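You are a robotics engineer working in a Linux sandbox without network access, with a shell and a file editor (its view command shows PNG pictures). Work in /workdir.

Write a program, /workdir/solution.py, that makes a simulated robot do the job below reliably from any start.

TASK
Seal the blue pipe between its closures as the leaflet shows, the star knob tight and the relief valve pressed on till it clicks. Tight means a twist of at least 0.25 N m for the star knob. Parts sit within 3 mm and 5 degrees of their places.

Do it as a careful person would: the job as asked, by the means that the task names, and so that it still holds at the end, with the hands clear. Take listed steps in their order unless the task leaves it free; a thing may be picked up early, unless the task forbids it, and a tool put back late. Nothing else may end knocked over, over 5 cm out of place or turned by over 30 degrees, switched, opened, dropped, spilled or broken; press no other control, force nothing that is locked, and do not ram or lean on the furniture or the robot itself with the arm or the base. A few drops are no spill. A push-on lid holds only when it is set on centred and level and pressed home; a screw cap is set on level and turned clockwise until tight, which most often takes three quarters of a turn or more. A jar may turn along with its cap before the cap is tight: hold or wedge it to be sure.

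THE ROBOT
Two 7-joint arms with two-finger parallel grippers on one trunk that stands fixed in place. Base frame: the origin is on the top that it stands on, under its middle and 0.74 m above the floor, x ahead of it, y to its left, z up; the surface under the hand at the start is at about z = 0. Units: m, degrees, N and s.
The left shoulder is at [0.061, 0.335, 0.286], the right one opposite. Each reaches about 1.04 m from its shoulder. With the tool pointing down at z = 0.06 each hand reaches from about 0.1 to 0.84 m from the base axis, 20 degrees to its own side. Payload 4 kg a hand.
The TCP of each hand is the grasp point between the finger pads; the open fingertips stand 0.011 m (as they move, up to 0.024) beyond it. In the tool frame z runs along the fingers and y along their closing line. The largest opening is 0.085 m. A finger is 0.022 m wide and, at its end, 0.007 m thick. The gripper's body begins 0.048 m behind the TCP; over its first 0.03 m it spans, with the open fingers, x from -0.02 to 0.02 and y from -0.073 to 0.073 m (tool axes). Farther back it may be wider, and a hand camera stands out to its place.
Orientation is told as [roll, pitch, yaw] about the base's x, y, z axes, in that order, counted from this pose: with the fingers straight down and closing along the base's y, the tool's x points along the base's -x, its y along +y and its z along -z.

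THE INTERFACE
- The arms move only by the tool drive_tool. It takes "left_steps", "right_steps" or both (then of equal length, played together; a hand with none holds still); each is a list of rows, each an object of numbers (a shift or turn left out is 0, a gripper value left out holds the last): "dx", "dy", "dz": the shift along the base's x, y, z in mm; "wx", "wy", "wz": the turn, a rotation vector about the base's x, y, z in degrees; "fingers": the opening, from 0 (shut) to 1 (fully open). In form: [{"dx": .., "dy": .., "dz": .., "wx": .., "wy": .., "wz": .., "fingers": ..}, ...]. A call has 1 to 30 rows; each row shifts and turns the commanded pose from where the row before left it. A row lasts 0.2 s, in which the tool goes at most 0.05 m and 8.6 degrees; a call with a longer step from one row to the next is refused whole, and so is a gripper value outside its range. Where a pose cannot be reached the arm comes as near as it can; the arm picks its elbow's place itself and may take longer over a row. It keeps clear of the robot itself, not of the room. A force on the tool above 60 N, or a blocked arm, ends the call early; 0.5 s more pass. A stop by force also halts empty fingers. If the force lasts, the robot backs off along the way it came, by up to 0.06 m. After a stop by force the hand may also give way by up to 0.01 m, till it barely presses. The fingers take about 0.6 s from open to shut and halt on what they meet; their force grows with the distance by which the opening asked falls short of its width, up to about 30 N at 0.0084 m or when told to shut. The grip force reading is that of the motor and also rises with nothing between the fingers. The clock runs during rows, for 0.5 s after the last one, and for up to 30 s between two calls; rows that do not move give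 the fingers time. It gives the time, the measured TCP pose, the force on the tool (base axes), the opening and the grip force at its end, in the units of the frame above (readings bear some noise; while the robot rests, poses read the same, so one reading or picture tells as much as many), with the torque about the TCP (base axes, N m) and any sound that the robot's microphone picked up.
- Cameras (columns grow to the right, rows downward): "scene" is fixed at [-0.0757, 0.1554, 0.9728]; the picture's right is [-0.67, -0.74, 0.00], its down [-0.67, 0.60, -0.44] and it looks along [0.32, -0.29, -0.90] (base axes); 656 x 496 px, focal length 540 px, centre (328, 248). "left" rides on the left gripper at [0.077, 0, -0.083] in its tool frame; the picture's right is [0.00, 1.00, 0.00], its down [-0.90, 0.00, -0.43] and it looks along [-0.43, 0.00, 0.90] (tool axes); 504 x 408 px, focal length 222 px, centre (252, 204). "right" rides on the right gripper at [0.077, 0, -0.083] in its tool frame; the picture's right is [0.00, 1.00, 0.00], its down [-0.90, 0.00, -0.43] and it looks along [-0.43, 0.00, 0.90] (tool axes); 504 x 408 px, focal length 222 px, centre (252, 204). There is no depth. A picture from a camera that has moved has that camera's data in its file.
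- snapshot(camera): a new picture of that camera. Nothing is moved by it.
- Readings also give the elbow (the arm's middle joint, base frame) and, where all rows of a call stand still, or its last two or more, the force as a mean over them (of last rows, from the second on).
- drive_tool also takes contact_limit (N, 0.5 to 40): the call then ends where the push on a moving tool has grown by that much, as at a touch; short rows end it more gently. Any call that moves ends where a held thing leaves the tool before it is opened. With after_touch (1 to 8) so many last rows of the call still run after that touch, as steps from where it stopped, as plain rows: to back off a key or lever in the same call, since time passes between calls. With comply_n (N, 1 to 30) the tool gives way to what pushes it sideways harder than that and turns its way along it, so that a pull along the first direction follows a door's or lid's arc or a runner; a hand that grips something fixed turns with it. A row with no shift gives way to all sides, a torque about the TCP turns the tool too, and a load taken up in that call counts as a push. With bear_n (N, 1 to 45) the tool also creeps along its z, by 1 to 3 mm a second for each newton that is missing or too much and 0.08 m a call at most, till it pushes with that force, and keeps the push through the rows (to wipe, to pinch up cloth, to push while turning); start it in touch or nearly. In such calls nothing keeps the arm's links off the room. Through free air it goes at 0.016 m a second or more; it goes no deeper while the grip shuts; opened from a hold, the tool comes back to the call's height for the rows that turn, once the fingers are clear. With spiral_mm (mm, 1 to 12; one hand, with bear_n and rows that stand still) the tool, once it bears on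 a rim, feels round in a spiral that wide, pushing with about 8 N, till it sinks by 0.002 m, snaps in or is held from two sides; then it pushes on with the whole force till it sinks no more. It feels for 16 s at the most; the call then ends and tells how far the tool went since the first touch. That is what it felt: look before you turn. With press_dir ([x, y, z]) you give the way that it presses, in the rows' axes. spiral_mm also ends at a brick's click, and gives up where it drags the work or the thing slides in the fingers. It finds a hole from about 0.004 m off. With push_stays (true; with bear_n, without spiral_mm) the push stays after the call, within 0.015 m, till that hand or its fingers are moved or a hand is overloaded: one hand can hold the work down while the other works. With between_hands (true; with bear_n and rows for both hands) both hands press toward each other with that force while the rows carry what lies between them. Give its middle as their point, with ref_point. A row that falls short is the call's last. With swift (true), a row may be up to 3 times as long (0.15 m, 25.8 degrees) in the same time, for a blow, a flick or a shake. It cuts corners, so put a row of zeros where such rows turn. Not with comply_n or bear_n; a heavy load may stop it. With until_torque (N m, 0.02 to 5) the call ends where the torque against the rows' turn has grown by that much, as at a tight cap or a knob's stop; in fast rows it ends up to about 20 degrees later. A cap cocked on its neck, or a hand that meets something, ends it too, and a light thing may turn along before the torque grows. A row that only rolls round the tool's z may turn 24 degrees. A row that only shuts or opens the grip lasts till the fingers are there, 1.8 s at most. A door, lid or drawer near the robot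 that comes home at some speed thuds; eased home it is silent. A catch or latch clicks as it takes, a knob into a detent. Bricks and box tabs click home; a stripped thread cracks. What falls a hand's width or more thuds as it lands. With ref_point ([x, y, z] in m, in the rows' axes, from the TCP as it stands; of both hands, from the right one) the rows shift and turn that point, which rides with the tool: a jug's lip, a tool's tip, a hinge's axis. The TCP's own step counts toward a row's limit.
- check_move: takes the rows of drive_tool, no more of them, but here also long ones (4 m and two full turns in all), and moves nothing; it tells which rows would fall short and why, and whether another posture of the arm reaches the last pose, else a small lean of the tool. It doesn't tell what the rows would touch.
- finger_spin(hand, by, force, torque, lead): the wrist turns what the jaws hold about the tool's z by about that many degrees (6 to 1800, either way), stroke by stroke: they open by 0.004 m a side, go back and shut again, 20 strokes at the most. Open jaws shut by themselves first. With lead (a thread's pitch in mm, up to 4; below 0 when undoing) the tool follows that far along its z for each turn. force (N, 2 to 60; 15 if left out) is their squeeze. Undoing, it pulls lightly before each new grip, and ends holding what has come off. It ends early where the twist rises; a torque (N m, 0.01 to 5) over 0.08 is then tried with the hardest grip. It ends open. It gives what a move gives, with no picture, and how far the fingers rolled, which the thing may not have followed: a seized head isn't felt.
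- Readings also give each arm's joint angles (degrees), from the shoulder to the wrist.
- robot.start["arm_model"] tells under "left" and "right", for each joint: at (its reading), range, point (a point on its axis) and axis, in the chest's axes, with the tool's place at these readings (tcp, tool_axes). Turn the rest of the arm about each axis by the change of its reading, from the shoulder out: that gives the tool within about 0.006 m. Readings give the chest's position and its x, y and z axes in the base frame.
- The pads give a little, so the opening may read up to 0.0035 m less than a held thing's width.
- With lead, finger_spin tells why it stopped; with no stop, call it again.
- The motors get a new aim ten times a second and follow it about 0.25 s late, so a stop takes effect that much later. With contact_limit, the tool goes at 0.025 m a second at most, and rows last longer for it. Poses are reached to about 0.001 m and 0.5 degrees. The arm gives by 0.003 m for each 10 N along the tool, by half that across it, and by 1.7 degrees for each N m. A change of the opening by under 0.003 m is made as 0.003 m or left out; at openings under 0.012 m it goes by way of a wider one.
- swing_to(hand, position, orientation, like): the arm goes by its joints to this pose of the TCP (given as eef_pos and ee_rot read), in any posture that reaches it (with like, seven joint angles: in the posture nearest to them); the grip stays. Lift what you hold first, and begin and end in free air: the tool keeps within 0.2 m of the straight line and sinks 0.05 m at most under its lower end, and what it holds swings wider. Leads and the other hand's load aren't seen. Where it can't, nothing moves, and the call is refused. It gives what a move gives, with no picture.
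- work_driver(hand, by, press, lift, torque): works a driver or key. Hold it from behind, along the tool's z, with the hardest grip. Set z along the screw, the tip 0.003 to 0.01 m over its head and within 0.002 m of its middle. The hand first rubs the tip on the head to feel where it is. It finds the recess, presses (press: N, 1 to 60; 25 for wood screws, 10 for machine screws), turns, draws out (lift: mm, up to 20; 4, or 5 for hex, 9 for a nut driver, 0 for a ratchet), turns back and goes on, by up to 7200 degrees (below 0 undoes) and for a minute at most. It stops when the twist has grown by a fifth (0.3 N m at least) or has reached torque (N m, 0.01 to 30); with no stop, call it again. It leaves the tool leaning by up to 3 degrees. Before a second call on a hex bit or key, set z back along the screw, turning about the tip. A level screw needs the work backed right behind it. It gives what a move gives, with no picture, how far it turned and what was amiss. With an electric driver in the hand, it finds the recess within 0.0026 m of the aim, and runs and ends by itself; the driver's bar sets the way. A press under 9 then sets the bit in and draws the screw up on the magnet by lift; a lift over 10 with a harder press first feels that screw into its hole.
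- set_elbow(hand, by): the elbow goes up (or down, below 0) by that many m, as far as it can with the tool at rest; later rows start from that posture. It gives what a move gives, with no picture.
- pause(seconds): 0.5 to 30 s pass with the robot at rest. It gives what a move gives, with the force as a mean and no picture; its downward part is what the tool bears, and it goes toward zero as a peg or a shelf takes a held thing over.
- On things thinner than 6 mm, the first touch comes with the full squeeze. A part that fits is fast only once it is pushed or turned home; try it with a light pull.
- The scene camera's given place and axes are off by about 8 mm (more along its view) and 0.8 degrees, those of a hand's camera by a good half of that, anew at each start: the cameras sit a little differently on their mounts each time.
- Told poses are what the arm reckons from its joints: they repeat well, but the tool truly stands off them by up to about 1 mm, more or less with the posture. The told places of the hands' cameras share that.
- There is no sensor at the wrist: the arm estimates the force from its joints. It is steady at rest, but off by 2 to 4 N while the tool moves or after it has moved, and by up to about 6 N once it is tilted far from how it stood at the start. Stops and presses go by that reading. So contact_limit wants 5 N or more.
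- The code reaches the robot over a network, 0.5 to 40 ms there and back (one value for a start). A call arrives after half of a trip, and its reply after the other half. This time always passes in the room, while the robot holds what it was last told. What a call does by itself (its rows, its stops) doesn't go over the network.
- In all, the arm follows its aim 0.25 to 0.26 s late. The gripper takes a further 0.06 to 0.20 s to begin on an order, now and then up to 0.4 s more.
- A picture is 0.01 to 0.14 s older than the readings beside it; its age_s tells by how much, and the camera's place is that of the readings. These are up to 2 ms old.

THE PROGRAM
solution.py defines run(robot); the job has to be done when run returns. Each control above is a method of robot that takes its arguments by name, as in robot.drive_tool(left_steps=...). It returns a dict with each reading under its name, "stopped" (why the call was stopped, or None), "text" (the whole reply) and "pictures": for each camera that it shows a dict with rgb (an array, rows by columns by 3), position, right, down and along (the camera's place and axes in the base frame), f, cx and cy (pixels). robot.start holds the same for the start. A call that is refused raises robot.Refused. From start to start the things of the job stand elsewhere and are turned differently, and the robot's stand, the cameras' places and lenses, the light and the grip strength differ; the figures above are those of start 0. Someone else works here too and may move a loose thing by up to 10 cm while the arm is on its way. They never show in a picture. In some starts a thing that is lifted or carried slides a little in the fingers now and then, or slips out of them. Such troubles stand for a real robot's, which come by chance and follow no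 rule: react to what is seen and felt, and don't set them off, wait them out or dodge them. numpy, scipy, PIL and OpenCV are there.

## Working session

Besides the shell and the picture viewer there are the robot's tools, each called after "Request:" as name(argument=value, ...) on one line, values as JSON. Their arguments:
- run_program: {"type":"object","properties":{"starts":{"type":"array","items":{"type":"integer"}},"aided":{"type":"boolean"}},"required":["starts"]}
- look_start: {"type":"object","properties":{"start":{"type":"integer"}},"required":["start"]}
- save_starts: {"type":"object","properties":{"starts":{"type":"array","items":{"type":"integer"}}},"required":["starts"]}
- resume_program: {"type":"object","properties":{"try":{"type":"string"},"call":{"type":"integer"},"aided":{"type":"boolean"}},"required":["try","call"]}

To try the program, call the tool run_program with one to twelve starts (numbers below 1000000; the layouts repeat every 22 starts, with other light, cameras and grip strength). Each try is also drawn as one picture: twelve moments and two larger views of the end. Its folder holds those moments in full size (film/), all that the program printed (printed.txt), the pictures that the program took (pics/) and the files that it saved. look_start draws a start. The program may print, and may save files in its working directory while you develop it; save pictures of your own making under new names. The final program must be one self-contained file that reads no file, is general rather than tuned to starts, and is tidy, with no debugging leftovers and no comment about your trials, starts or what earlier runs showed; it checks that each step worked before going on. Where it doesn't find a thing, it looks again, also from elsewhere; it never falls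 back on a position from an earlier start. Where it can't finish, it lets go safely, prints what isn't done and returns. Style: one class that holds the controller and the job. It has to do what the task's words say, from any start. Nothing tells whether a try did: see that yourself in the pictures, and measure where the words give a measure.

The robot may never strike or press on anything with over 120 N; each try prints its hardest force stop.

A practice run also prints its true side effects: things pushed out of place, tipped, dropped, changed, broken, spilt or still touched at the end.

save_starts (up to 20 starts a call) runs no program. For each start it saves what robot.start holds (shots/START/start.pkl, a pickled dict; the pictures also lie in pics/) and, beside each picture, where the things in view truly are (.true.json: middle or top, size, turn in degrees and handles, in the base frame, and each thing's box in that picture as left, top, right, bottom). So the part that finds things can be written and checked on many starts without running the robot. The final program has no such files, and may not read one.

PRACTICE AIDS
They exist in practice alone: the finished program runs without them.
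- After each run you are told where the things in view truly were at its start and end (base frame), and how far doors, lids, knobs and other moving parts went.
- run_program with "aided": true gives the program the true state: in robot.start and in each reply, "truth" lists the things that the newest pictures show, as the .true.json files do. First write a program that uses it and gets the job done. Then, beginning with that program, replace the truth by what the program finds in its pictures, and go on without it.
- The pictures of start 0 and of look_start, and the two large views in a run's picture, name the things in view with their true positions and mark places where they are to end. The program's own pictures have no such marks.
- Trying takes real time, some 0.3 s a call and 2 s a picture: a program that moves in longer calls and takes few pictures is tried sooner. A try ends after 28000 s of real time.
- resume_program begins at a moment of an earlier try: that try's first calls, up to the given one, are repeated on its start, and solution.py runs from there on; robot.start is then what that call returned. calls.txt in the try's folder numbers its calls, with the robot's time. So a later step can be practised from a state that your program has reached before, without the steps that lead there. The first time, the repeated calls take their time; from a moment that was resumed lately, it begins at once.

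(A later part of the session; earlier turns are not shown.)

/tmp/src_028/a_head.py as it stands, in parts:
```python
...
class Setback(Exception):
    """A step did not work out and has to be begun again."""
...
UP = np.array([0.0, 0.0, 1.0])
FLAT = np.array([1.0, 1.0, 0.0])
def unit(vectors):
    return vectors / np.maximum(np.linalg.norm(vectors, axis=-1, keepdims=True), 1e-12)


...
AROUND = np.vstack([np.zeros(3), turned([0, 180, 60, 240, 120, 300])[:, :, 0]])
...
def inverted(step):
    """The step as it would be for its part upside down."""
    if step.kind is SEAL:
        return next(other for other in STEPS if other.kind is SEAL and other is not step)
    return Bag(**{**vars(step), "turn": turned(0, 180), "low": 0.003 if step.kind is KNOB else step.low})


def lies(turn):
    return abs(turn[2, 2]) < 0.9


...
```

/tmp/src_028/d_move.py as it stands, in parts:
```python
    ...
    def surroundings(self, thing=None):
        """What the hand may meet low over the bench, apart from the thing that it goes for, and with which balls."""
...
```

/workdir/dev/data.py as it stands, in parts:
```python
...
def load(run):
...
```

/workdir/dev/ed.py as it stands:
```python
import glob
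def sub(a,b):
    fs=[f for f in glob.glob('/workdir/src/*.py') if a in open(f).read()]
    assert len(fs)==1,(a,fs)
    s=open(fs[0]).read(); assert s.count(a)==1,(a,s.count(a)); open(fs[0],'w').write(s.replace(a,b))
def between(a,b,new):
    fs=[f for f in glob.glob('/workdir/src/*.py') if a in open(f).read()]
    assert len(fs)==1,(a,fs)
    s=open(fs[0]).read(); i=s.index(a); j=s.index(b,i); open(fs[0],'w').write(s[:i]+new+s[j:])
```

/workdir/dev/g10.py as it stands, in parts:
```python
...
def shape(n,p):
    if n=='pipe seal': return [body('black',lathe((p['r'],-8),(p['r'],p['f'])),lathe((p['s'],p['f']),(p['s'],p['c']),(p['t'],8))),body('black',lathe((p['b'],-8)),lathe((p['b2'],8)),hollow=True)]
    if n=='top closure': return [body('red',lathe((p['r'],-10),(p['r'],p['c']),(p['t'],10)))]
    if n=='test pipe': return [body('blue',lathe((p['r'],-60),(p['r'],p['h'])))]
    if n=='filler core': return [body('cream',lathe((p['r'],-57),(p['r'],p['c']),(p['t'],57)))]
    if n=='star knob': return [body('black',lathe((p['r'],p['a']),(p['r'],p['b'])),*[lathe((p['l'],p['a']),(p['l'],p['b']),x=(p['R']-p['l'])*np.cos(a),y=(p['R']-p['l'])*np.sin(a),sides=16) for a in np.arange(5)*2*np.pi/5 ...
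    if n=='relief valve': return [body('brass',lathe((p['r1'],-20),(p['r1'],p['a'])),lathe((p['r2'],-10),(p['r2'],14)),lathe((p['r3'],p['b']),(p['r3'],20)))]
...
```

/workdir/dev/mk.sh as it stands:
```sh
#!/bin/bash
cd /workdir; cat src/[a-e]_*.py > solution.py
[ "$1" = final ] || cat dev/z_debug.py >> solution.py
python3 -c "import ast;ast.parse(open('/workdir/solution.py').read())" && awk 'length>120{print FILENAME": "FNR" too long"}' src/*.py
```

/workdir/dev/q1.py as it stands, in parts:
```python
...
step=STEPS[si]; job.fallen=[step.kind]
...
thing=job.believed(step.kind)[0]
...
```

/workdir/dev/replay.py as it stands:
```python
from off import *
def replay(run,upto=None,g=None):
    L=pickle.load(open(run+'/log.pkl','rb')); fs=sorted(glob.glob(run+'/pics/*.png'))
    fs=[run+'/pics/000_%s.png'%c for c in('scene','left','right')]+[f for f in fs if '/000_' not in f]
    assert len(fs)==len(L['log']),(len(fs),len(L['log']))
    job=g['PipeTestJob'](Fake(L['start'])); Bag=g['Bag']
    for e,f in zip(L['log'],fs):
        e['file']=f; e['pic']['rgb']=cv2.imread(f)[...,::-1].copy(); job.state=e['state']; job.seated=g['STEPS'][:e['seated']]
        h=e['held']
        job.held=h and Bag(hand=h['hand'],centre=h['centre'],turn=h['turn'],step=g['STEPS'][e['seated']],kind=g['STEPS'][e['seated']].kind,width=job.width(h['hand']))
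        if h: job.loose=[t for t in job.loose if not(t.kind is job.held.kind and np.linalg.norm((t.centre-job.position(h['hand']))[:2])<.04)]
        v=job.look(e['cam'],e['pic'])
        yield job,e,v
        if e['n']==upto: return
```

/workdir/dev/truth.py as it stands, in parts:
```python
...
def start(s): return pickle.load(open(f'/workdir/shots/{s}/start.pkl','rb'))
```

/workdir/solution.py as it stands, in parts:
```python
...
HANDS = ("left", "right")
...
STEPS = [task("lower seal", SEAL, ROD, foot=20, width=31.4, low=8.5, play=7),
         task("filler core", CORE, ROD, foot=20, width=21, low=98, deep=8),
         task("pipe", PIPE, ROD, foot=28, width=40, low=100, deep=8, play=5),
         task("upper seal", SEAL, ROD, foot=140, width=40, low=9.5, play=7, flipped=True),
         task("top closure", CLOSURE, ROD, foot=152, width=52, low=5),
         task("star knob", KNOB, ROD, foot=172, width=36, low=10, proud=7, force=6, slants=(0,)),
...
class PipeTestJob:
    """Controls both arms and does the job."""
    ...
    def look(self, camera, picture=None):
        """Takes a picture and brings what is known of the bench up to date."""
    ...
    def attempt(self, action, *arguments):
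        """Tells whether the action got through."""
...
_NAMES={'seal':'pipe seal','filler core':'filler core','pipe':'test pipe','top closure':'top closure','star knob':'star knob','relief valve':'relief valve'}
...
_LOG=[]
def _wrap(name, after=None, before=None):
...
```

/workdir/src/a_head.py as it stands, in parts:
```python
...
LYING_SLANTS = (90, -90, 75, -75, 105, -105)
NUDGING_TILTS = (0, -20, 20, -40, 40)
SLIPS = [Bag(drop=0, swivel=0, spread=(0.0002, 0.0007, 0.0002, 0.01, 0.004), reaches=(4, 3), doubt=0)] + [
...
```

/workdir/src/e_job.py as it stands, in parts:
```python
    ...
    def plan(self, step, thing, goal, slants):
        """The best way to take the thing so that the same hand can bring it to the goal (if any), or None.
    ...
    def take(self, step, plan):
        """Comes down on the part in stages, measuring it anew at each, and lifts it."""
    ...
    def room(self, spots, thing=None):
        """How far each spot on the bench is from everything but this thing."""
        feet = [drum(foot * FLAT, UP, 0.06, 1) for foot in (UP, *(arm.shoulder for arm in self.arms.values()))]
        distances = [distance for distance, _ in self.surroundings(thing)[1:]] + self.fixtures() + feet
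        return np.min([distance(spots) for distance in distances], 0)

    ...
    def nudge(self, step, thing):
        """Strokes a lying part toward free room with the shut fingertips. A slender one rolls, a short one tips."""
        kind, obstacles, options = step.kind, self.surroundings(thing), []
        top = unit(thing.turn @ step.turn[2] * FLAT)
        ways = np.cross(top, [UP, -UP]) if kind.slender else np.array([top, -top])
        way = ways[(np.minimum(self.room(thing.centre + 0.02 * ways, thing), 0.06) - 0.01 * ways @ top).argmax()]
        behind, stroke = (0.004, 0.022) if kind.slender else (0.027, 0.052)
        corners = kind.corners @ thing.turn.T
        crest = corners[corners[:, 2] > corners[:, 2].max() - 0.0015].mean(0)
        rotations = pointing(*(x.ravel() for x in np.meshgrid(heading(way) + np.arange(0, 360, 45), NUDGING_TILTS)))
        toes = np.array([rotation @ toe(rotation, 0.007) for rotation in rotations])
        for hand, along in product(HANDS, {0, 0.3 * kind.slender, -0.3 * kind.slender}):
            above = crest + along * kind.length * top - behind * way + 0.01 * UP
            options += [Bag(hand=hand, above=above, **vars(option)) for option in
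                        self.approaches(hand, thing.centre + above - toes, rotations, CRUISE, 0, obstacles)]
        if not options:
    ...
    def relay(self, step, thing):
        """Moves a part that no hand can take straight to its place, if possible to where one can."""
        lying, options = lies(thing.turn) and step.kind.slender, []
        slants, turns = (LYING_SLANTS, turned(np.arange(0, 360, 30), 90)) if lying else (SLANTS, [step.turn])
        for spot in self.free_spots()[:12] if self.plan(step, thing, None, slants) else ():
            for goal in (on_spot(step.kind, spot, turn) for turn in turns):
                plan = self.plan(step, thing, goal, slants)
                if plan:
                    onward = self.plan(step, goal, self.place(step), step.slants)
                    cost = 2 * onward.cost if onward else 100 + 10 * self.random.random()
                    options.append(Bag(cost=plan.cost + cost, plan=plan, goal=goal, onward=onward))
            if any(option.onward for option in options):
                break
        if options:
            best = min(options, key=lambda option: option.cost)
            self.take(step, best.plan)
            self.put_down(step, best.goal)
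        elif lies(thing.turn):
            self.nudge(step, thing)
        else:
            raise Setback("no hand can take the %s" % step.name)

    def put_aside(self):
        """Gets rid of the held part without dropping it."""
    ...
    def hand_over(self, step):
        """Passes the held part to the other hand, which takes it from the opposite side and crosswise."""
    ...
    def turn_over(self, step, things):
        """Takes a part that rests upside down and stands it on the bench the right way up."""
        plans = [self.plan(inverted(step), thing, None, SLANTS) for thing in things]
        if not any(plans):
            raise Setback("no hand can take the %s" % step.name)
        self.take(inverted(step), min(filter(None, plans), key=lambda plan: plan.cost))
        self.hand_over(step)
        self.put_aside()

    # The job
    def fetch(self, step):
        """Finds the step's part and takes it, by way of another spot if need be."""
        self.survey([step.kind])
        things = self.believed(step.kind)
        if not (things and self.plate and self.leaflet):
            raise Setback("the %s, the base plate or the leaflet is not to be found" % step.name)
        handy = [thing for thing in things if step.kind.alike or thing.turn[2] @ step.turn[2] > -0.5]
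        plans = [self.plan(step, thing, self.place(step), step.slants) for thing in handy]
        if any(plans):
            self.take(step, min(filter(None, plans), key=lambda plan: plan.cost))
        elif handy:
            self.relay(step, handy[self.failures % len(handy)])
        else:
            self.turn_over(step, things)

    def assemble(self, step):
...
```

Request:
run_program(starts=[23,24,28,30,26,12], aided=true)

```text
start 23: the program ran to its end; ended at 679 s after 306 calls; force stops 0; side effects: none; picture: runs/029_start23/film.png
truly, at the start (base frame, m): bottom closure middle [0.179, 0.08, 0.094], turned 104.0 degrees; pipe seal middle [0.165, 0.234, 0.008], turned -52.0 degrees; filler core middle [0.267, 0.328, 0.065], turned -75.0 degrees; test pipe middle [0.185, 0.314, 0.06], turned -52.0 degrees; pipe seal middle [0.204, -0.081, 0.008], turned -112.0 degrees; top closure middle [0.126, -0.164, 0.01], turned -18.0 degrees; star knob middle [0.332, -0.086, 0.012], turned -75.0 degrees; relief valve middle [0.246, -0.163, 0.011], turned 29.0 degrees; leaflet middle [0.51, 0.09, 0.133], turned -99.0 degrees; reagent bottle middle [0.59, -0.34, 0.078], turned -105.0 degrees; core peg middle [0.267, 0.328, 0.016], turned -75.0 degrees
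truly, at the end (base frame, m): bottom closure middle [0.179, 0.08, 0.094], turned 104.0 degrees; pipe seal middle [0.185, 0.058, 0.028], turned -24.0 degrees; test pipe middle [0.185, 0.058, 0.088], turned -39.0 degrees; pipe seal middle [0.185, 0.058, 0.148], turned -114.0 degrees; top closure middle [0.185, 0.058, 0.162], turned -37.0 degrees; star knob middle [0.185, 0.058, 0.183], turned -70.0 degrees; relief valve middle [0.165, 0.136, 0.048], turned -161.0 degrees; core peg middle [0.266, 0.328, 0.016], turned -75.0 degrees
ts [-12.   48.9 -30.6 126.4 -19.4  51.5 -29.7]
    663.4 l drive 1x{'dx': -0.03, 'dy': -0.39, 'dz': -2.0}  -> [176.5 142.2 100.9] [0.5, -54.8, -150.4] F [2.1, 1.8, 2.0] w 0.0 20.3 
    664.2 l drive 1x{'dx': -0.36, 'dy': 0.49, 'dz': -2.0}  -> [175.9 143.3  98.5] [0.5, -54.8, -150.4] F [2.3, 2.0, 2.3] w 0.0 20.5 
    664.9 l drive 1x{'dx': 0.24, 'dy': -0.61, 'dz': -2.0}  -> [176.5 142.4  96.5] [0.5, -54.8, -150.4] F [2.3, 1.3, 3.1] w 0.0 20.4 
    665.6 l drive 1x{'dx': -0.36, 'dy': 0.29, 'dz': -2.0}  -> [175.1 142.4  95.7] [0.5, -54.9, -150.4] F [1.7, -0.2, 5.6] w 0.0 20.4 
    666.4 l drive 1x{'dx': 1.07, 'dy': 0.31, 'dz': -2.0}  -> [175.1 142.8  95.6] [0.6, -55.2, -150.6] F [2.8, -0.8, 11.4] w 0.0 17.6 
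    667.1 l drive 1x{'dx': 1.18, 'dy': -0.04, 'dz': -2.0}  -> [176.2 143.1  95.1] [0.5, -55.5, -150.6] F [2.8, -1.0, 14.1] w 0.0 18.3 
    667.8 l drive 1x{'dx': 0.2, 'dy': -0.32, 'dz': -2.0}  -> [175.8 142.9  94.4] [0.5, -55.6, -150.6] F [2.8, -0.9, 16.9] w 0.0 17.9 
    668.6 l drive 1x{'dx': 0.64, 'dy': -0.1, 'dz': -2.0}  -> [175.6 142.8  93.8] [0.5, -55.7, -150.7] F [2.8, 0.0, 20.5] w 0.0 18.5 
    669.3 l drive 1x{'dx': 0.88, 'dz': -2.0}  -> [177.1 143.   90.3] [0.5, -55.6, -150.6] F [2.8, -0.2, 17.2] w 0.0 17.9 ['heard: snap']
    670.0 l drive 1x{'dx': -0.66, 'dy': -0.2, 'dz': -2.0}  -> [177.1 143.   90.2] [0.5, -55.6, -150.6] F [4.5, 0.8, 21.6] w 0.0 18.5 
    670.8 l drive 1x{'dx': -0.66, 'dy': -0.2, 'dz': -2.0}  -> [177.1 143.1  90.1] [0.6, -55.8, -150.6] F [5.5, 0.9, 27.5] w 0.0 18.0 
    671.9 l drive 3x{'dx': -0.71, 'dy': 0.25, 'dz': 7.33}  -> [175.5 143.  103. ] [0.5, -54.7, -150.4] F [1.7, 1.9, 0.3] w 0.0 20.7 
    672.6 l drive 1x{'dx': 0.67, 'dy': -0.29, 'dz': 22.79, 'wx': -0.1, 'wy': 0.17}  -> [176.1 143.  126.3] [0.5, -54.7, -150.5] F [1.5, 1.9, 1.7] w 0.0 20.6 
      joints [-12.5  44.7 -31.4 126.4 -20.5  55.1 -30.6]
    674.0 l drive 1x{'fingers': 1.0}  -> [176.6 143.2 126. ] [-0.3, -54.7, -149.8] F [1.0, 1.7, 1.5] w 85.3 0.2 
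   LOOK 87 left 0.0s plate q0.57 s0.78 u2.2 [179.   79.1] yaw104.1 e[ 0.  -0.9 -0.5]
         peg[266. 328.] p0 q0.87 l0.15 u1.2
      SEAT relief valve foot 27.7 (rest 33.5, home 28.0) q0.74 s1.00 [ 0.5 -0.3] tilt 0  e[ 0.2 -0.4 -0.3]
    676.2 l drive 8x{'dz': 17.53}  -> [176.8 143.  265.7] [-0.1, -54.6, -149.8] F [1.1, 1.7, 0.5] w 85.3 0.2 
    678.7 l swing_to dev4 -> [363.1 410.  369.9] [-0.1, 0.0, -127.0] F [0.9, -0.2, 0.2] w 85.3 0.0 
The pipe is sealed, the star knob is tight and the relief valve is on.

start 24: the program ran to its end; ended at 817 s after 384 calls; force stops 0; side effects: pt top was dropped, not set down; picture: runs/029_start24/film.png
truly, at the start (base frame, m): bottom closure middle [0.209, 0.013, 0.094], turned -110.0 degrees; pipe seal middle [0.029, 0.245, 0.008], turned 88.0 degrees; filler core middle [0.053, 0.139, 0.065], turned -82.0 degrees; test pipe middle [0.163, 0.208, 0.06], turned 48.0 degrees; pipe seal middle [0.079, -0.102, 0.008], turned -110.0 degrees; top closure middle [-0.008, -0.205, 0.01], turned -102.0 degrees; star knob middle [0.242, -0.171, 0.012], turned -91.0 degrees; relief valve middle [0.147, -0.269, 0.02], turned -102.0 degrees; reagent bottle middle [0.54, -0.39, 0.078], turned -105.0 degrees; leaflet middle [0.416, -0.059, 0.133], turned -97.0 degrees; retain box middle [0.54, -0.57, 0.038], turned -93.0 degrees
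truly, at the end (base frame, m): bottom closure middle [0.209, 0.013, 0.094], turned -110.0 degrees; pipe seal middle [0.217, 0.033, 0.028], turned -79.0 degrees; test pipe middle [0.217, 0.033, 0.088], turned 135.0 degrees; pipe seal middle [0.217, 0.033, 0.148], turned -77.0 degrees; top closure middle [0.217, 0.033, 0.162], turned 98.0 degrees; star knob middle [0.216, 0.034, 0.183], turned -122.0 degrees; relief valve middle [0.189, -0.041, 0.048], turned 63.0 degrees; leaflet middle [0.416, -0.059, 0.133], turned -97.0 degrees
 30.7 
    801.8 l drive 1x{'dx': 0.81, 'dy': -0.31, 'dz': -2.0}  -> [187.1 -43.4 101.5] [-0.2, -30.0, 30.1] F [0.4, 0.6, -0.8] w 0.0 31.4 
    802.5 l drive 1x{'dx': -1.15, 'dy': 0.41, 'dz': -2.0}  -> [185.4 -42.9  99.8] [-0.2, -30.1, 30.1] F [0.6, 0.7, -1.0] w 0.0 31.3 
    803.2 l drive 1x{'dx': 0.51, 'dy': -0.12, 'dz': -2.0}  -> [185.4 -43.2  99.4] [-0.3, -30.1, 30.1] F [0.7, 0.8, 3.0] w 0.0 30.8 
    804.0 l drive 1x{'dx': 0.49, 'dy': 0.22, 'dz': -2.0}  -> [185.8 -43.1  99.3] [-0.3, -30.1, 30.1] F [-0.3, 0.8, 6.1] w 0.0 28.7 
    804.7 l drive 1x{'dx': 0.09, 'dy': 0.12, 'dz': -2.0}  -> [186.2 -43.6  99.1] [0.0, -30.2, 30.0] F [0.3, 1.4, 9.6] w 0.0 29.0 
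    805.4 l drive 1x{'dx': -0.29, 'dy': 0.49, 'dz': -2.0}  -> [186.1 -43.7  98.6] [-0.1, -30.2, 30.1] F [0.1, 1.7, 13.9] w 0.0 28.8 
    806.1 l drive 1x{'dx': -0.21, 'dy': 0.63, 'dz': -2.0}  -> [185.7 -43.2  97.7] [-0.3, -30.2, 30.1] F [0.5, 1.2, 17.4] w 0.0 28.6 
    806.8 l drive 1x{'dx': 0.15, 'dy': 0.2, 'dz': -2.0}  -> [186.3 -42.5  94.1] [-0.1, -30.2, 30.1] F [0.3, 1.4, 12.8] w 0.0 28.7 ['heard: snap']
    807.5 l drive 1x{'dx': -0.41, 'dy': -0.57, 'dz': -2.0}  -> [186.2 -42.6  94.1] [-0.2, -30.4, 30.1] F [1.2, 2.7, 17.0] w 0.0 29.0 
    808.2 l drive 1x{'dx': -0.41, 'dy': -0.48, 'dz': -2.0}  -> [186.1 -42.7  94. ] [-0.2, -30.6, 30.2] F [1.9, 4.7, 21.7] w 0.0 28.9 
    809.4 l drive 3x{'dx': 0.13, 'dy': -0.28, 'dz': 7.33}  -> [185.4 -42.6 106.1] [0.2, -30.0, 29.9] F [1.2, -0.2, -1.5] w 0.0 31.3 
    810.1 l drive 1x{'dx': 0.53, 'dy': -0.45, 'dz': 23.16, 'wx': -0.17, 'wy': -0.22, 'wz': 0.05}  -> [186.8 -43.6 129.2] [-0.4, -30.1, 30.2] F [1.4, 0.5, -1.2] w 0.0 31.5 
    810.8 l drive 1x{'dx': -0.87, 'dy': 0.55, 'dz': 0.06, 'wx': 0.22, 'wy': 0.13, 'wz': 0.05}  -> [185.2 -43.1 129.4] [0.2, -30.0, 29.9] F [2.6, 0.4, 0.1] w 0.0 30.5 
      joints [ 67.2  41.  -36.8 102.   47.1  74.9  23.1]
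    812.1 l drive 1x{'fingers': 1.0}  -> [185.3 -43.1 129.2] [0.2, -30.0, 29.9] F [2.6, 0.5, 0.2] w 85.1 0.0 
   LOOK 100 left 0.0s plate q0.62 s0.77 u2.1 [208.6  12.8] yaw-109.9 e[-0.4 -0.2 -0.5]
         peg[ 53. 138.] p0 q0.89 l0.15 u1.6
      SEAT relief valve foot 28.3 (rest 33.5, home 28.0) q0.56 s1.00 [ 0.  -0.1] tilt 0  e[-0.8 -0.9  0.3]
    813.9 l drive 6x{'dz': 19.95}  -> [185.2 -43.1 249.2] [0.2, -29.9, 29.9] F [1.2, -0.8, 0.2] w 85.1 0.0 
    816.6 l swing_to dev2 -> [287.9 -67.9 372.3] [0.0, 0.1, 84.9] F [1.6, -2.0, 0.2] w 85.1 0.0 
The pipe is sealed, the star knob is tight and the relief valve is on.

start 28: the program ran to its end; ended at 664 s after 294 calls; force stops 0; side effects: none; picture: runs/029_start28/film.png
truly, at the start (base frame, m): bottom closure middle [0.193, 0.079, 0.094], turned -68.0 degrees; pipe seal middle [0.04, 0.133, 0.008], turned 25.0 degrees; filler core middle [0.246, 0.294, 0.065], turned -119.0 degrees; test pipe middle [0.233, 0.401, 0.06], turned 28.0 degrees; pipe seal middle [0.145, -0.093, 0.008], turned -112.0 degrees; top closure middle [0.13, -0.168, 0.01], turned -104.0 degrees; star knob middle [0.242, -0.108, 0.012], turned -99.0 degrees; relief valve middle [0.335, -0.104, 0.011], turned 68.0 degrees; leaflet middle [0.471, 0.124, 0.133], turned -89.0 degrees; core peg middle [0.246, 0.294, 0.016], turned -119.0 degrees
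truly, at the end (base frame, m): bottom closure middle [0.193, 0.079, 0.094], turned -68.0 degrees; pipe seal middle [0.185, 0.099, 0.028], turned -17.0 degrees; test pipe middle [0.186, 0.099, 0.088], turned 71.0 degrees; top closure middle [0.185, 0.1, 0.162], turned -91.0 degrees; star knob middle [0.185, 0.1, 0.183], turned -146.0 degrees; relief valve middle [0.215, 0.025, 0.048], turned -4.0 degrees; reagent bottle middle [0.59, -0.34, 0.078], turned -105.0 degrees; core peg middle [0.246, 0.293, 0.016], turned -119.0 degrees
3.7, 1.9, 0.7] w 0.0 30.8 
    640.5 r drive 1x{'dx': 0.13, 'dy': 0.06, 'dz': -2.0}  -> [226.9  12.7  94.2] [0.3, 65.0, -44.8] F [3.9, 1.4, 2.5] w 0.0 31.6 
    641.3 r drive 1x{'dx': 0.73, 'dy': -0.54, 'dz': -2.0}  -> [228.4  12.   94. ] [0.4, 65.2, -44.6] F [4.4, 1.8, 5.6] w 0.0 28.6 
    642.0 r drive 1x{'dx': -0.71, 'dy': 0.13, 'dz': -2.0}  -> [227.9  12.5  93.5] [0.5, 65.5, -44.6] F [4.9, 1.4, 9.3] w 0.0 28.9 
    642.7 r drive 1x{'dx': -0.16, 'dy': -0.48, 'dz': -2.0}  -> [227.6  12.3  92.6] [0.7, 65.7, -44.4] F [3.9, 2.5, 12.6] w 0.0 28.7 
    643.4 r drive 1x{'dx': 0.17, 'dy': -0.34, 'dz': -2.0}  -> [227.6  12.3  92.1] [0.8, 65.8, -44.3] F [4.2, 2.0, 15.5] w 0.0 29.4 
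    644.1 r drive 1x{'dx': 0.19, 'dy': -0.37, 'dz': -2.0}  -> [227.8  11.5  91.5] [1.0, 66.0, -44.1] F [3.3, 1.3, 18.0] w 0.0 28.4 
    644.8 r drive 1x{'dx': 0.02, 'dy': 0.36, 'dz': -2.0}  -> [227.5  12.3  88.5] [0.9, 66.0, -44.1] F [2.6, 2.9, 18.0] w 0.0 28.4 ['heard: snap']
    645.5 r drive 1x{'dx': 0.35, 'dy': -0.41, 'dz': -2.0}  -> [226.8  12.8  87.9] [1.1, 66.3, -43.9] F [3.3, 3.8, 20.4] w 0.0 28.6 
    646.3 r drive 1x{'dx': 1.11, 'dy': -1.0, 'dz': -2.0}  -> [226.9  13.   87.7] [1.2, 66.6, -43.7] F [2.1, 5.3, 22.0] w 0.0 29.0 
    647.4 r drive 3x{'dx': -0.5, 'dy': 0.83, 'dz': 7.33}  -> [227.6  12.1  99.6] [0.3, 64.9, -44.8] F [3.3, 0.8, -1.5] w 0.0 31.2 
    648.1 r drive 1x{'dx': 0.05, 'dy': 0.04, 'dz': 23.47, 'wx': 0.14, 'wy': 0.14}  -> [227.7  11.8 123. ] [0.6, 65.3, -44.6] F [5.0, 2.7, -1.6] w 0.0 31.2 
      joints [ 19.7  49.7  -2.  117.  119.2 -69.9 -13.3]
    649.6 r drive 1x{'fingers': 1.0}  -> [227.6  11.9 122.7] [0.5, 65.4, -44.6] F [4.1, 2.5, -1.7] w 85.2 0.1 
   LOOK 83 right 0.1s plate q0.72 s0.80 u1.7 [192.5  79.7] yaw-67.4 e[-0.5  0.7 -0.5]
         *peg[246. 292.] p0 q0.88 l0.15 u1.9
      SEAT relief valve foot 27.7 (rest 33.5, home 28.0) q0.68 s1.00 [-0.1 -0.7] tilt 1  e[-0.3  0.4 -0.3] T1
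    651.6 r drive 7x{'dz': 18.5}  -> [227.9  11.5 252.3] [0.5, 65.3, -44.6] F [4.1, 2.5, -1.9] w 85.2 0.0 
    653.0 r swing_to dev1 -> [263.7  38.5 250.4] [9.1, 62.5, -43.6] F [3.3, 2.3, 0.5] w 85.2 0.0 
    656.7 r swing_to dev1 -> [528.7  98.8 391.6] [55.6, 36.6, -57.3] F [2.5, 1.6, 1.1] w 85.2 0.1 
    660.3 r swing_to dev0 -> [517.2 -54.4 504.3] [51.1, 35.5, -104.0] F [2.9, -0.4, 1.1] w 85.2 0.0 
    663.5 r swing_to dev4 -> [ 362.5 -248.   369.8] [-0.1, -0.2, 164.4] F [1.6, 0.4, -0.1] w 85.2 0.0 
The pipe is sealed, the star knob is tight and the relief valve is on.

start 30: the program ran to its end; ended at 645 s after 378 calls; force stops 0; side effects: none; picture: runs/029_start30/film.png
truly, at the start (base frame, m): bottom closure middle [0.265, -0.132, 0.094], turned -154.0 degrees; pipe seal middle [0.223, 0.007, 0.008], turned 155.0 degrees; filler core middle [0.14, 0.079, 0.065], turned -103.0 degrees; test pipe middle [0.089, 0.216, 0.06], turned -115.0 degrees; pipe seal middle [0.039, -0.196, 0.008], turned -97.0 degrees; star knob middle [0.263, -0.258, 0.012], turned -111.0 degrees; relief valve middle [0.179, -0.262, 0.02], turned -86.0 degrees; leaflet middle [0.482, -0.092, 0.133], turned -87.0 degrees; reagent bottle middle [0.59, -0.54, 0.078], turned -105.0 degrees; retain box middle [0.59, -0.72, 0.038], turned -93.0 degrees
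truly, at the end (base frame, m): bottom closure middle [0.265, -0.132, 0.094], turned -154.0 degrees; pipe seal middle [0.284, -0.122, 0.028], turned -172.0 degrees; test pipe middle [0.284, -0.122, 0.088], turned 96.0 degrees; top closure middle [0.285, -0.122, 0.162], turned -46.0 degrees; star knob middle [0.047, 0.052, 0.018], turned -24.0 degrees; relief valve middle [0.179, -0.262, 0.02], turned -86.0 degrees; core peg middle [0.139, 0.079, 0.016], turned -103.0 degrees; reagent bottle middle [0.59, -0.54, 0.078], turned -105.0 degrees
s0.86 u40.4 [ 266.2 -121.4] yaw-153.3 e[ 1.2 10.6 -0.5]
         peg[140.  81.] p0 q0.94 l0.15 u1.8 | knob[48. 53.] p89 q0.92 l0.15 u1.8 | *valve[ 180. -262.] p0 q0.81 l0.15 u2.2 e[ 0.6 -0.5 -0. ]
  TRUTH [('star knob', [0.047, 0.052, 0.018], 90)]
STEP star knob 637.8
  PLAN star knob [48.  53.3 17. ] none None
Setback: no hand gets to the star knob
   LOOK 108 scene 0.9s plate q0.77 s0.86 u40.4 [ 266.2 -121.3] yaw-153.4 e[ 1.2 10.7 -0.5]
         peg[140.  81.] p0 q0.94 l0.15 u1.8 | knob[48. 53.] p89 q0.92 l0.15 u1.8 | *valve[ 180. -262.] p0 q0.81 l0.15 u2.2 e[ 0.6 -0.5 -0. ]
  TRUTH [('star knob', [0.047, 0.052, 0.018], 90)]
STEP star knob 637.8
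  PLAN star knob [48.  53.3 17. ] none None
Setback: no hand gets to the star knob
   LOOK 109 scene 0.5s plate q0.78 s0.86 u40.4 [ 266.1 -121.4] yaw-153.4 e[ 1.1 10.6 -0.5]
         peg[140.  81.] p0 q0.94 l0.15 u1.8 | knob[48. 53.] p89 q0.92 l0.15 u1.8 | *valve[ 180. -262.] p0 q0.81 l0.15 u2.2 e[ 0.6 -0.5 -0. ]
  TRUTH [('star knob', [0.047, 0.052, 0.018], 90)]
STEP star knob 637.8
  PLAN star knob [48.  53.3 17. ] none None
Setback: no hand gets to the star knob
   LOOK 110 scene 0.7s plate q0.78 s0.86 u40.4 [ 266.2 -121.3] yaw-153.4 e[ 1.2 10.7 -0.5]
         peg[140.  81.] p0 q0.94 l0.15 u1.8 | knob[48. 53.] p89 q0.92 l0.15 u1.8 | *valve[ 180. -262.] p0 q0.81 l0.15 u2.2 e[ 0.6 -0.5 -0. ]
  TRUTH [('star knob', [0.047, 0.052, 0.018], 90)]
STEP star knob 637.8
  PLAN star knob [48.  53.3 17. ] none None
Setback: no hand gets to the star knob
   LOOK 111 scene 0.7s plate q0.78 s0.86 u40.4 [ 266.1 -121.3] yaw-153.4 e[ 1.1 10.7 -0.5]
         peg[140.  81.] p0 q0.94 l0.15 u1.8 | knob[48. 53.] p89 q0.92 l0.15 u1.8 | *valve[ 180. -262.] p0 q0.81 l0.15 u2.2 e[ 0.6 -0.5 -0. ]
  TRUTH [('star knob', [0.047, 0.052, 0.018], 90)]
STEP star knob 637.8
  PLAN star knob [48.  53.3 17. ] none None
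Setback: no hand gets to the star knob
   LOOK 112 scene 0.7s plate q0.79 s0.86 u40.4 [ 266.2 -121.3] yaw-153.4 e[ 1.2 10.7 -0.5]
         peg[140.  81.] p0 q0.94 l0.15 u1.8 | knob[48. 53.] p89 q0.92 l0.15 u1.8 | *valve[ 180. -262.] p0 q0.81 l0.15 u2.2 e[ 0.6 -0.5 -0. ]
  TRUTH [('star knob', [0.047, 0.052, 0.018], 90)]
   LOOK 113 scene 0.9s plate q0.79 s0.86 u40.4 [ 266.2 -121.3] yaw-153.4 e[ 1.2 10.7 -0.5]
         peg[140.  81.] p0 q0.94 l0.15 u1.8 | knob[48. 53.] p89 q0.92 l0.15 u1.8 | *valve[ 180. -262.] p0 q0.81 l0.15 u2.2 e[ 0.6 -0.5 -0. ]
  TRUTH [('star knob', [0.047, 0.052, 0.018], 90)]
Not done: star knob, relief valve

start 26: the program ran to its end; ended at 636 s after 288 calls; force stops 0; side effects: none; picture: runs/029_start26/film.png
truly, at the start (base frame, m): bottom closure middle [0.145, -0.063, 0.094], turned -101.0 degrees; pipe seal middle [0.055, 0.118, 0.008], turned 10.0 degrees; filler core middle [0.265, 0.109, 0.065], turned -69.0 degrees; test pipe middle [0.163, 0.187, 0.06], turned -89.0 degrees; pipe seal middle [0.003, -0.163, 0.008], turned -103.0 degrees; top closure middle [0.165, -0.39, 0.01], turned -113.0 degrees; star knob middle [0.2, -0.26, 0.012], turned 99.0 degrees; relief valve middle [0.355, -0.338, 0.011], turned -138.0 degrees; reagent bottle middle [0.59, -0.54, 0.078], turned -105.0 degrees; leaflet middle [0.477, 0.038, 0.133], turned -76.0 degrees; retain box middle [0.59, -0.72, 0.038], turned -93.0 degrees; core peg middle [0.265, 0.109, 0.016], turned -69.0 degrees
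truly, at the end (base frame, m): bottom closure middle [0.145, -0.062, 0.094], turned -101.0 degrees; pipe seal middle [0.15, -0.041, 0.028], turned 12.0 degrees; test pipe middle [0.149, -0.041, 0.088], turned 30.0 degrees; top closure middle [0.149, -0.041, 0.162], turned -70.0 degrees; star knob middle [0.149, -0.041, 0.183], turned 56.0 degrees; relief valve middle [0.134, -0.119, 0.048], turned -45.0 degrees; leaflet middle [0.477, 0.038, 0.133], turned -76.0 degrees; core peg middle [0.265, 0.109, 0.016], turned -69.0 degrees; reagent bottle middle [0.59, -0.54, 0.078], turned -105.0 degrees
ints [-10.4  49.6 -33.9 131.  -22.   45.1 149. ]
    620.4 r drive 1x{'dx': 0.47, 'dy': -0.16, 'dz': -2.0}  -> [ 147.  -125.4  101.2] [0.0, 55.0, -30.2] F [-0.5, -0.5, 2.7] w 0.0 27.8 
    621.1 r drive 1x{'dx': -0.79, 'dy': 0.12, 'dz': -2.0}  -> [ 146.  -124.8   99.4] [-0.1, 55.0, -30.2] F [0.2, -1.1, 3.9] w 0.0 28.4 
    621.8 r drive 1x{'dx': 0.23, 'dy': -0.44, 'dz': -2.0}  -> [ 145.4 -125.8   97.4] [-0.1, 55.0, -30.2] F [-0.2, -0.1, 3.5] w 0.0 28.4 
    622.5 r drive 1x{'dx': 0.83, 'dy': 0.56, 'dz': -2.0}  -> [ 146.4 -125.    96.4] [-0.2, 55.2, -30.3] F [-0.6, -0.8, 6.6] w 0.0 28.6 
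    623.2 r drive 1x{'dx': -0.09, 'dy': -0.27, 'dz': -2.0}  -> [ 146.6 -125.7   96.1] [-0.1, 55.4, -30.1] F [0.4, -0.4, 10.5] w 0.0 28.4 
    624.0 r drive 1x{'dx': -0.22, 'dy': 0.4, 'dz': -2.0}  -> [ 146.  -125.3   95.4] [-0.1, 55.6, -30.1] F [1.6, 0.0, 15.8] w 0.0 29.3 
    624.7 r drive 1x{'dx': 0.45, 'dy': -0.04, 'dz': -2.0}  -> [ 145.5 -124.9   94.6] [-0.1, 55.7, -30.1] F [1.4, -0.2, 18.8] w 0.0 28.8 
    625.4 r drive 1x{'dx': 0.98, 'dy': -0.46, 'dz': -2.0}  -> [ 147.8 -125.8   91. ] [-0.2, 55.5, -30.2] F [1.2, -1.7, 15.2] w 0.0 29.3 ['heard: snap']
    626.1 r drive 1x{'dx': -1.38, 'dy': 0.49, 'dz': -2.0}  -> [ 147.6 -126.2   90.9] [0.0, 55.5, -30.0] F [4.2, -1.9, 22.3] w 0.0 28.9 
    626.9 r drive 1x{'dx': -1.19, 'dy': 0.86, 'dz': -2.0}  -> [ 147.5 -126.    90.8] [0.0, 55.6, -30.1] F [6.5, -4.1, 28.9] w 0.0 28.9 
    628.0 r drive 3x{'dx': 0.23, 'dy': -0.35, 'dz': 6.67}  -> [ 146.4 -125.7  103.4] [0.0, 54.9, -30.2] F [1.1, -0.3, 0.8] w 0.0 28.3 
    628.7 r drive 1x{'dx': -0.22, 'dy': 0.44, 'dz': 22.39}  -> [ 146.4 -125.5  126.2] [-0.1, 54.8, -30.2] F [1.1, -0.6, 0.4] w 0.0 28.7 
      joints [-11.9  45.6 -36.1 130.9 -22.2  48.6 146.8]
    630.0 r drive 1x{'fingers': 1.0}  -> [ 146.1 -125.2  125.9] [-0.1, 54.9, -30.2] F [1.1, -0.6, 0.9] w 84.8 0.0 
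   LOOK 85 right 0.0s plate q0.64 s0.70 u1.7 [145.4 -62.1] yaw-100.6 e[ 0.4 -0.1 -0.5]
         *peg[264. 109.] p0 q0.92 l0.15 u2.4
      SEAT relief valve foot 32.1 (rest 33.5, home 28.0) q0.69 s1.00 [-0.7 -0.2] tilt 0  e[ 0.  -0.3  4.1] T2
    632.0 r drive 7x{'dz': 17.63}  -> [ 146.1 -125.1  249. ] [0.0, 54.7, -30.2] F [1.4, -0.5, 1.3] w 84.8 0.1 
    633.5 r swing_to dev0 -> [ 253.8 -151.   253.2] [13.9, 47.5, -27.4] F [-0.3, 0.5, 1.7] w 84.8 0.0 
    635.7 r swing_to dev4 -> [ 362.6 -410.   370.2] [0.3, 0.0, -54.3] F [0.7, 0.9, -1.1] w 84.8 0.0 
The pipe is sealed, the star knob is tight and the relief valve is on.

start 12: the program ran to its end; ended at 498 s after 334 calls; force stops 0; side effects: none; picture: runs/029_start12/film.png
truly, at the start (base frame, m): bottom closure middle [0.189, 0.069, 0.094], turned 90.0 degrees; pipe seal middle [0.014, 0.101, 0.008], turned -106.0 degrees; filler core middle [0.233, 0.279, 0.065], turned -76.0 degrees; test pipe middle [-0.037, 0.206, 0.06], turned -48.0 degrees; pipe seal middle [0.185, -0.053, 0.008], turned -97.0 degrees; top closure middle [0.042, -0.233, 0.01], turned -78.0 degrees; star knob middle [0.175, -0.165, 0.012], turned 61.0 degrees; relief valve middle [0.318, -0.186, 0.02], turned -118.0 degrees; leaflet middle [0.428, 0.105, 0.133], turned -79.0 degrees; core peg middle [0.233, 0.279, 0.016], turned -76.0 degrees; reagent bottle middle [0.54, -0.39, 0.078], turned -105.0 degrees
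truly, at the end (base frame, m): bottom closure middle [0.189, 0.069, 0.094], turned 90.0 degrees; pipe seal middle [0.189, 0.047, 0.028], turned 179.0 degrees; test pipe middle [0.189, 0.047, 0.088], turned -153.0 degrees; top closure middle [0.19, 0.047, 0.162], turned -153.0 degrees; star knob middle [0.073, -0.023, 0.012], turned -87.0 degrees; relief valve middle [0.318, -0.186, 0.02], turned -118.0 degrees; reagent bottle middle [0.54, -0.39, 0.078], turned -105.0 degrees; retain box middle [0.54, -0.57, 0.038], turned -93.0 degrees
6 l0.15 u1.6 e[ 0.5 -0.5 -0. ]
  TRUTH [('star knob', [0.073, -0.023, 0.012], 180)]
STEP star knob 488.9
Setback: no hand can take the star knob
   LOOK 107 scene 0.4s plate q0.69 s0.73 u28.5 [174.2  56.8] yaw90.7 e[-14.8 -12.2  -0.5]
         knob[ 73. -24.] p180 q1.21 l0.15 u2.5 | *peg[233. 279.] p0 q0.95 l0.15 u1.9 | *valve[ 318. -187.] p0 q0.86 l0.15 u1.6 e[ 0.5 -0.5 -0. ]
  TRUTH [('star knob', [0.073, -0.023, 0.012], 180)]
STEP star knob 488.9
Setback: no hand can take the star knob
   LOOK 108 scene 0.5s plate q0.67 s0.73 u28.5 [174.2  56.8] yaw90.6 e[-14.8 -12.2  -0.5]
         knob[ 73. -24.] p180 q1.21 l0.15 u2.5 | *peg[233. 279.] p0 q0.95 l0.15 u1.9 | *valve[ 318. -187.] p0 q0.86 l0.15 u1.6 e[ 0.5 -0.5 -0. ]
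  TRUTH [('star knob', [0.073, -0.023, 0.012], 180)]
STEP star knob 488.9
Setback: no hand can take the star knob
   LOOK 109 scene 0.5s plate q0.68 s0.73 u28.5 [174.3  56.8] yaw90.7 e[-14.7 -12.2  -0.5]
         knob[ 73. -24.] p180 q1.21 l0.15 u2.5 | *peg[233. 279.] p0 q0.95 l0.15 u1.9 | *valve[ 318. -187.] p0 q0.86 l0.15 u1.6 e[ 0.5 -0.5 -0. ]
  TRUTH [('star knob', [0.073, -0.023, 0.012], 180)]
STEP star knob 488.9
Setback: no hand can take the star knob
   LOOK 110 scene 0.4s plate q0.70 s0.73 u28.5 [174.1  56.8] yaw90.7 e[-14.9 -12.2  -0.5]
         knob[ 73. -24.] p180 q1.21 l0.15 u2.5 | *peg[233. 279.] p0 q0.95 l0.15 u1.9 | *valve[ 318. -187.] p0 q0.86 l0.15 u1.6 e[ 0.5 -0.5 -0. ]
  TRUTH [('star knob', [0.073, -0.023, 0.012], 180)]
STEP star knob 488.9
Setback: no hand can take the star knob
   LOOK 111 scene 0.3s plate q0.55 s0.74 u28.2 [174.2  57.3] yaw90.8 e[-14.8 -11.7  -0.5]
         knob[ 73. -24.] p180 q1.21 l0.15 u2.5 | *peg[233. 279.] p0 q0.95 l0.15 u1.9 | *valve[ 318. -187.] p0 q0.86 l0.15 u1.6 e[ 0.5 -0.5 -0. ]
  TRUTH [('star knob', [0.073, -0.023, 0.012], 180)]
STEP star knob 488.9
Setback: no hand can take the star knob
   LOOK 112 scene 0.5s plate q0.63 s0.73 u28.5 [174.3  57.1] yaw90.6 e[-14.7 -11.9  -0.5]
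         knob[ 73. -24.] p180 q1.21 l0.15 u2.5 | *peg[233. 279.] p0 q0.95 l0.15 u1.9 | *valve[ 318. -187.] p0 q0.86 l0.15 u1.6 e[ 0.5 -0.5 -0. ]
  TRUTH [('star knob', [0.073, -0.023, 0.012], 180)]
   LOOK 113 scene 0.3s plate q0.67 s0.73 u28.5 [174.2  56.9] yaw90.7 e[-14.8 -12.1  -0.5]
         knob[ 73. -24.] p180 q1.21 l0.15 u2.5 | *peg[233. 279.] p0 q0.95 l0.15 u1.9 | *valve[ 318. -187.] p0 q0.86 l0.15 u1.6 e[ 0.5 -0.5 -0. ]
  TRUTH [('star knob', [0.073, -0.023, 0.012], 180)]
Not done: star knob, relief valve
```

```bash
cd /workdir/dev; python3 - <<'E'
from ed import *
sub('''        """Strokes a lying part toward free room with the shut fingertips. A slender one rolls, a short one tips."""
        kind, obstacles, options = step.kind, self.surroundings(thing), []
        top = unit(thing.turn @ step.turn[2] * FLAT)
        ways = np.cross(top, [UP, -UP]) if kind.slender else np.array([top, -top])
        way = ways[(np.minimum(self.room(thing.centre + 0.02 * ways, thing), 0.06) - 0.01 * ways @ top).argmax()]
        behind, stroke = (0.004, 0.022) if kind.slender else (0.027, 0.052)
''','''        """Strokes a part that no hand can take toward free room with the shut fingertips: it slides, rolls or tips."""
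        kind, obstacles, options = step.kind, self.surroundings(thing), []
        top = thing.turn @ step.turn[2] * FLAT
        if not lies(thing.turn):
            ways, behind, stroke = AROUND[1:], 0, 0.035
        elif kind.slender:
            ways, behind, stroke = np.cross(top, [UP, -UP]), 0.004, 0.022
        else:
            ways, behind, stroke = unit(np.array([top, -top])), 0.027, 0.052
        way = ways[(np.minimum(self.room(thing.centre + 0.02 * ways, thing), 0.06) - 0.01 * ways @ top).argmax()]
''')
sub('NUDGING_TILTS = (0, -20, 20, -40, 40)','NUDGING_TILTS = (0, -20, 20, -40, 40, -58, 58)')
sub('''        elif lies(thing.turn):
            self.nudge(step, thing)
''','''        elif lies(thing.turn) or not step.kind.slender:
            self.nudge(step, thing)
''')
sub('''        if not any(plans):
            raise Setback("no hand can take the %s" % step.name)
        self.take(inverted(step), min(filter(None, plans), key=lambda plan: plan.cost))
        self.hand_over(step)
        self.put_aside()
''','''        if any(plans):
            self.take(inverted(step), min(filter(None, plans), key=lambda plan: plan.cost))
            self.hand_over(step)
            self.put_aside()
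        else:
            self.nudge(step, things[0])
''')
E
./mk.sh; cat q1.py; cat off.py; grep -n "STEP star" /workdir/runs/029_start12/printed.txt /workdir/runs/029_start30/printed.txt | head -20; tail -22 /workdir/runs/029_start12/calls.txt;  tail -14 /workdir/runs/029_start30/calls.txt
```

```text
from replay import *
g=build('a_head','b_robot','c_see','d_move','e_job'); globals().update(g)
import pickle
run,upto,si=sys.argv[1],int(sys.argv[2]),int(sys.argv[3])
for job,e,v in replay('/workdir/runs/'+run,upto,g): pass
step=STEPS[si]; job.fallen=[step.kind]
print('plate',job.plate.centre,heading(job.plate.turn[:,0]),'leaflet',job.leaflet.centre,heading(job.leaflet.turn[:,0]),[ (t.kind.name,t.centre.round(3),round(t.error,4)) for t in job.loose])
thing=job.believed(step.kind)[0]
top=thing.turn@step.turn[2]; print(top)
names=['bench']+[t.kind.name for t in job.loose if t is not thing]+['shelf','plate','rod','nip']+[s.name for s in job.seated]+['leaflet','wall','t0','t1','t2','t3','colL','colR','self','other']
for hand in HANDS:
  for slant in sorted(set(SLANTS+LYING_SLANTS)):
    hold=hold_for(step,hand,slant,True); out=[]
    for side in ([1,-1] if step.kind.alike else [1]):
        r=stances(thing,side*top,slant)
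        if not len(r): continue
        arm=job.arms[hand]; joints,index=job.postures(arm,thing.centre-r@hold.centre,r)
        if not len(joints): out.append('noik'); continue
        paths,room=job.track(arm,joints,CRUISE*UP)
        gaps=job.gaps(hand,paths.reshape(-1,7),step.width+.018,job.surroundings(thing),False).reshape(*paths.shape[:2],-1).min(1)
        i=(gaps.min(1)-(room<.05)).argmax()
        out.append('room%.2f '%room[i]+' '.join('%s %.0f'%(names[k],1000*gaps[i,k]) for k in np.flatnonzero(gaps[i]<.004)))
    if out: print(hand,slant,'picks',out,'drops',len(job.deliveries(step,hold,job.place(step),job.surroundings())))
print(np.array(job.free_spots())[:,:2])
import sys,pickle,glob,numpy as np,cv2,time
sys.path.insert(0,'/workdir/dev')
from data import RUNS,load
def build(*names):
    g={}; src=''.join(open('/workdir/src/%s.py'%n).read() for n in names); open('/tmp/built.py','w').write(src); exec(compile(src,'/tmp/built.py','exec'),g); return g
class Fake:
    class Refused(Exception): pass
    def __init__(s,start): s.start=start
np.set_printoptions(precision=2,suppress=True,linewidth=200)
NAMES={'seal':'pipe seal','filler core':'filler core','pipe':'test pipe','top closure':'top closure','star knob':'star knob','relief valve':'relief valve'}
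/workdir/runs/029_start12/printed.txt:464:STEP star knob 454.3
/workdir/runs/029_start12/printed.txt:496:STEP star knob 479.2
/workdir/runs/029_start12/printed.txt:512:STEP star knob 488.9
/workdir/runs/029_start12/printed.txt:517:STEP star knob 488.9
/workdir/runs/029_start12/printed.txt:522:STEP star knob 488.9
/workdir/runs/029_start12/printed.txt:527:STEP star knob 488.9
/workdir/runs/029_start12/printed.txt:532:STEP star knob 488.9
/workdir/runs/029_start12/printed.txt:537:STEP star knob 488.9
/workdir/runs/029_start30/printed.txt:495:STEP star knob 591.6
/workdir/runs/029_start30/printed.txt:527:STEP star knob 620.8
/workdir/runs/029_start30/printed.txt:547:STEP star knob 637.8
/workdir/runs/029_start30/printed.txt:553:STEP star knob 637.8
/workdir/runs/029_start30/printed.txt:559:STEP star knob 637.8
/workdir/runs/029_start30/printed.txt:565:STEP star knob 637.8
/workdir/runs/029_start30/printed.txt:571:STEP star knob 637.8
/workdir/runs/029_start30/printed.txt:577:STEP star knob 637.8
311 473.5 s drive_tool
312 473.5 s snapshot
313 476.1 s swing_to
314 476.8 s drive_tool
315 478.3 s drive_tool
316 479.2 s drive_tool
317 479.2 s snapshot
318 481.8 s swing_to
319 481.8 s snapshot
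320 482.3 s snapshot
321 488.1 s swing_to
322 488.9 s swing_to
323 488.9 s snapshot
324 489.5 s snapshot
325 490.5 s snapshot
326 491.7 s snapshot
327 492.8 s snapshot
328 494.0 s snapshot
329 495.2 s snapshot
330 496.3 s snapshot
331 497.3 s snapshot
332 497.8 s snapshot
363 629.9 s swing_to
364 629.9 s snapshot
365 630.4 s snapshot
366 634.4 s swing_to
367 637.8 s swing_to
368 637.8 s snapshot
369 638.4 s snapshot
370 639.3 s snapshot
371 640.3 s snapshot
372 641.5 s snapshot
373 642.3 s snapshot
374 643.3 s snapshot
375 644.3 s snapshot
376 645.0 s snapshot
```

```bash
cd /workdir/dev; cat > mkres.py <<'E'
# mkres.py run k : appends a harness that takes the job up at step k
import sys,pickle,numpy as np
run,k=sys.argv[1],int(sys.argv[2])
S=pickle.load(open('/workdir/runs/'+run+'/log.pkl','rb'))['start']
keep={a:S[a] for a in ('arm_model','chest position')}
open('/workdir/solution.py','a').write('''
# ---- test: resume
_KEEP=%r; _K=%d
def _run(robot):
    robot.start.update(_KEEP)
    s=PipeTestJob(robot); s.fallen=[STEPS[_K].kind]
    s.first_room=lambda p: -np.ones(p.shape[:-1])
    s.seated=STEPS[:_K]
    for c in ("scene",*HANDS): s.look(c)
    left=STEPS[_K:]
    while left and s.failures<4:
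        if s.attempt(s.assemble,left[0]): left,s.failures=left[1:],0; break
        else: s.failures+=1; s.attempt(s.recover)
def _truth(s,r,*a):
    print('  TRUTH',[(x['name'],x['centre'],x.get('tilt')) for x in _LOG[-1]['truth'] or [] if x['name']==_NAMES[STEPS[_K].kind.name]])
_wrap('nudge',_truth)
PipeTestJob.tighten=lambda s,step:None
'''%(keep,k))
E
./mk.sh; python3 mkres.py 029_start12 5; tail -20 ../solution.py | cut -c1-200
```

```text
def run(robot):
    try: _run(robot)
    finally: _pickle.dump(dict(log=_LOG,start={k:v for k,v in robot.start.items() if k!='pictures'}),open('log.pkl','wb'))

# ---- test: resume
_KEEP={'arm_model': {'left': {'at': [111.36, -28.02, 69.91, 100.14, 26.25, 90.15, 136.21], 'range': [[-175.0, 175.0], [-126.0, 126.0], [-175.0, 175.0], [2.0, 145.0], [-175.0, 175.0], [-117.0, 117.0], 
def _run(robot):
    robot.start.update(_KEEP)
    s=PipeTestJob(robot); s.fallen=[STEPS[_K].kind]
    s.first_room=lambda p: -np.ones(p.shape[:-1])
    s.seated=STEPS[:_K]
    for c in ("scene",*HANDS): s.look(c)
    left=STEPS[_K:]
    while left and s.failures<4:
        if s.attempt(s.assemble,left[0]): left,s.failures=left[1:],0; break
        else: s.failures+=1; s.attempt(s.recover)
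def _truth(s,r,*a):
    print('  TRUTH',[(x['name'],x['centre'],x.get('tilt')) for x in _LOG[-1]['truth'] or [] if x['name']==_NAMES[STEPS[_K].kind.name]])
_wrap('nudge',_truth)
PipeTestJob.tighten=lambda s,step:None
```

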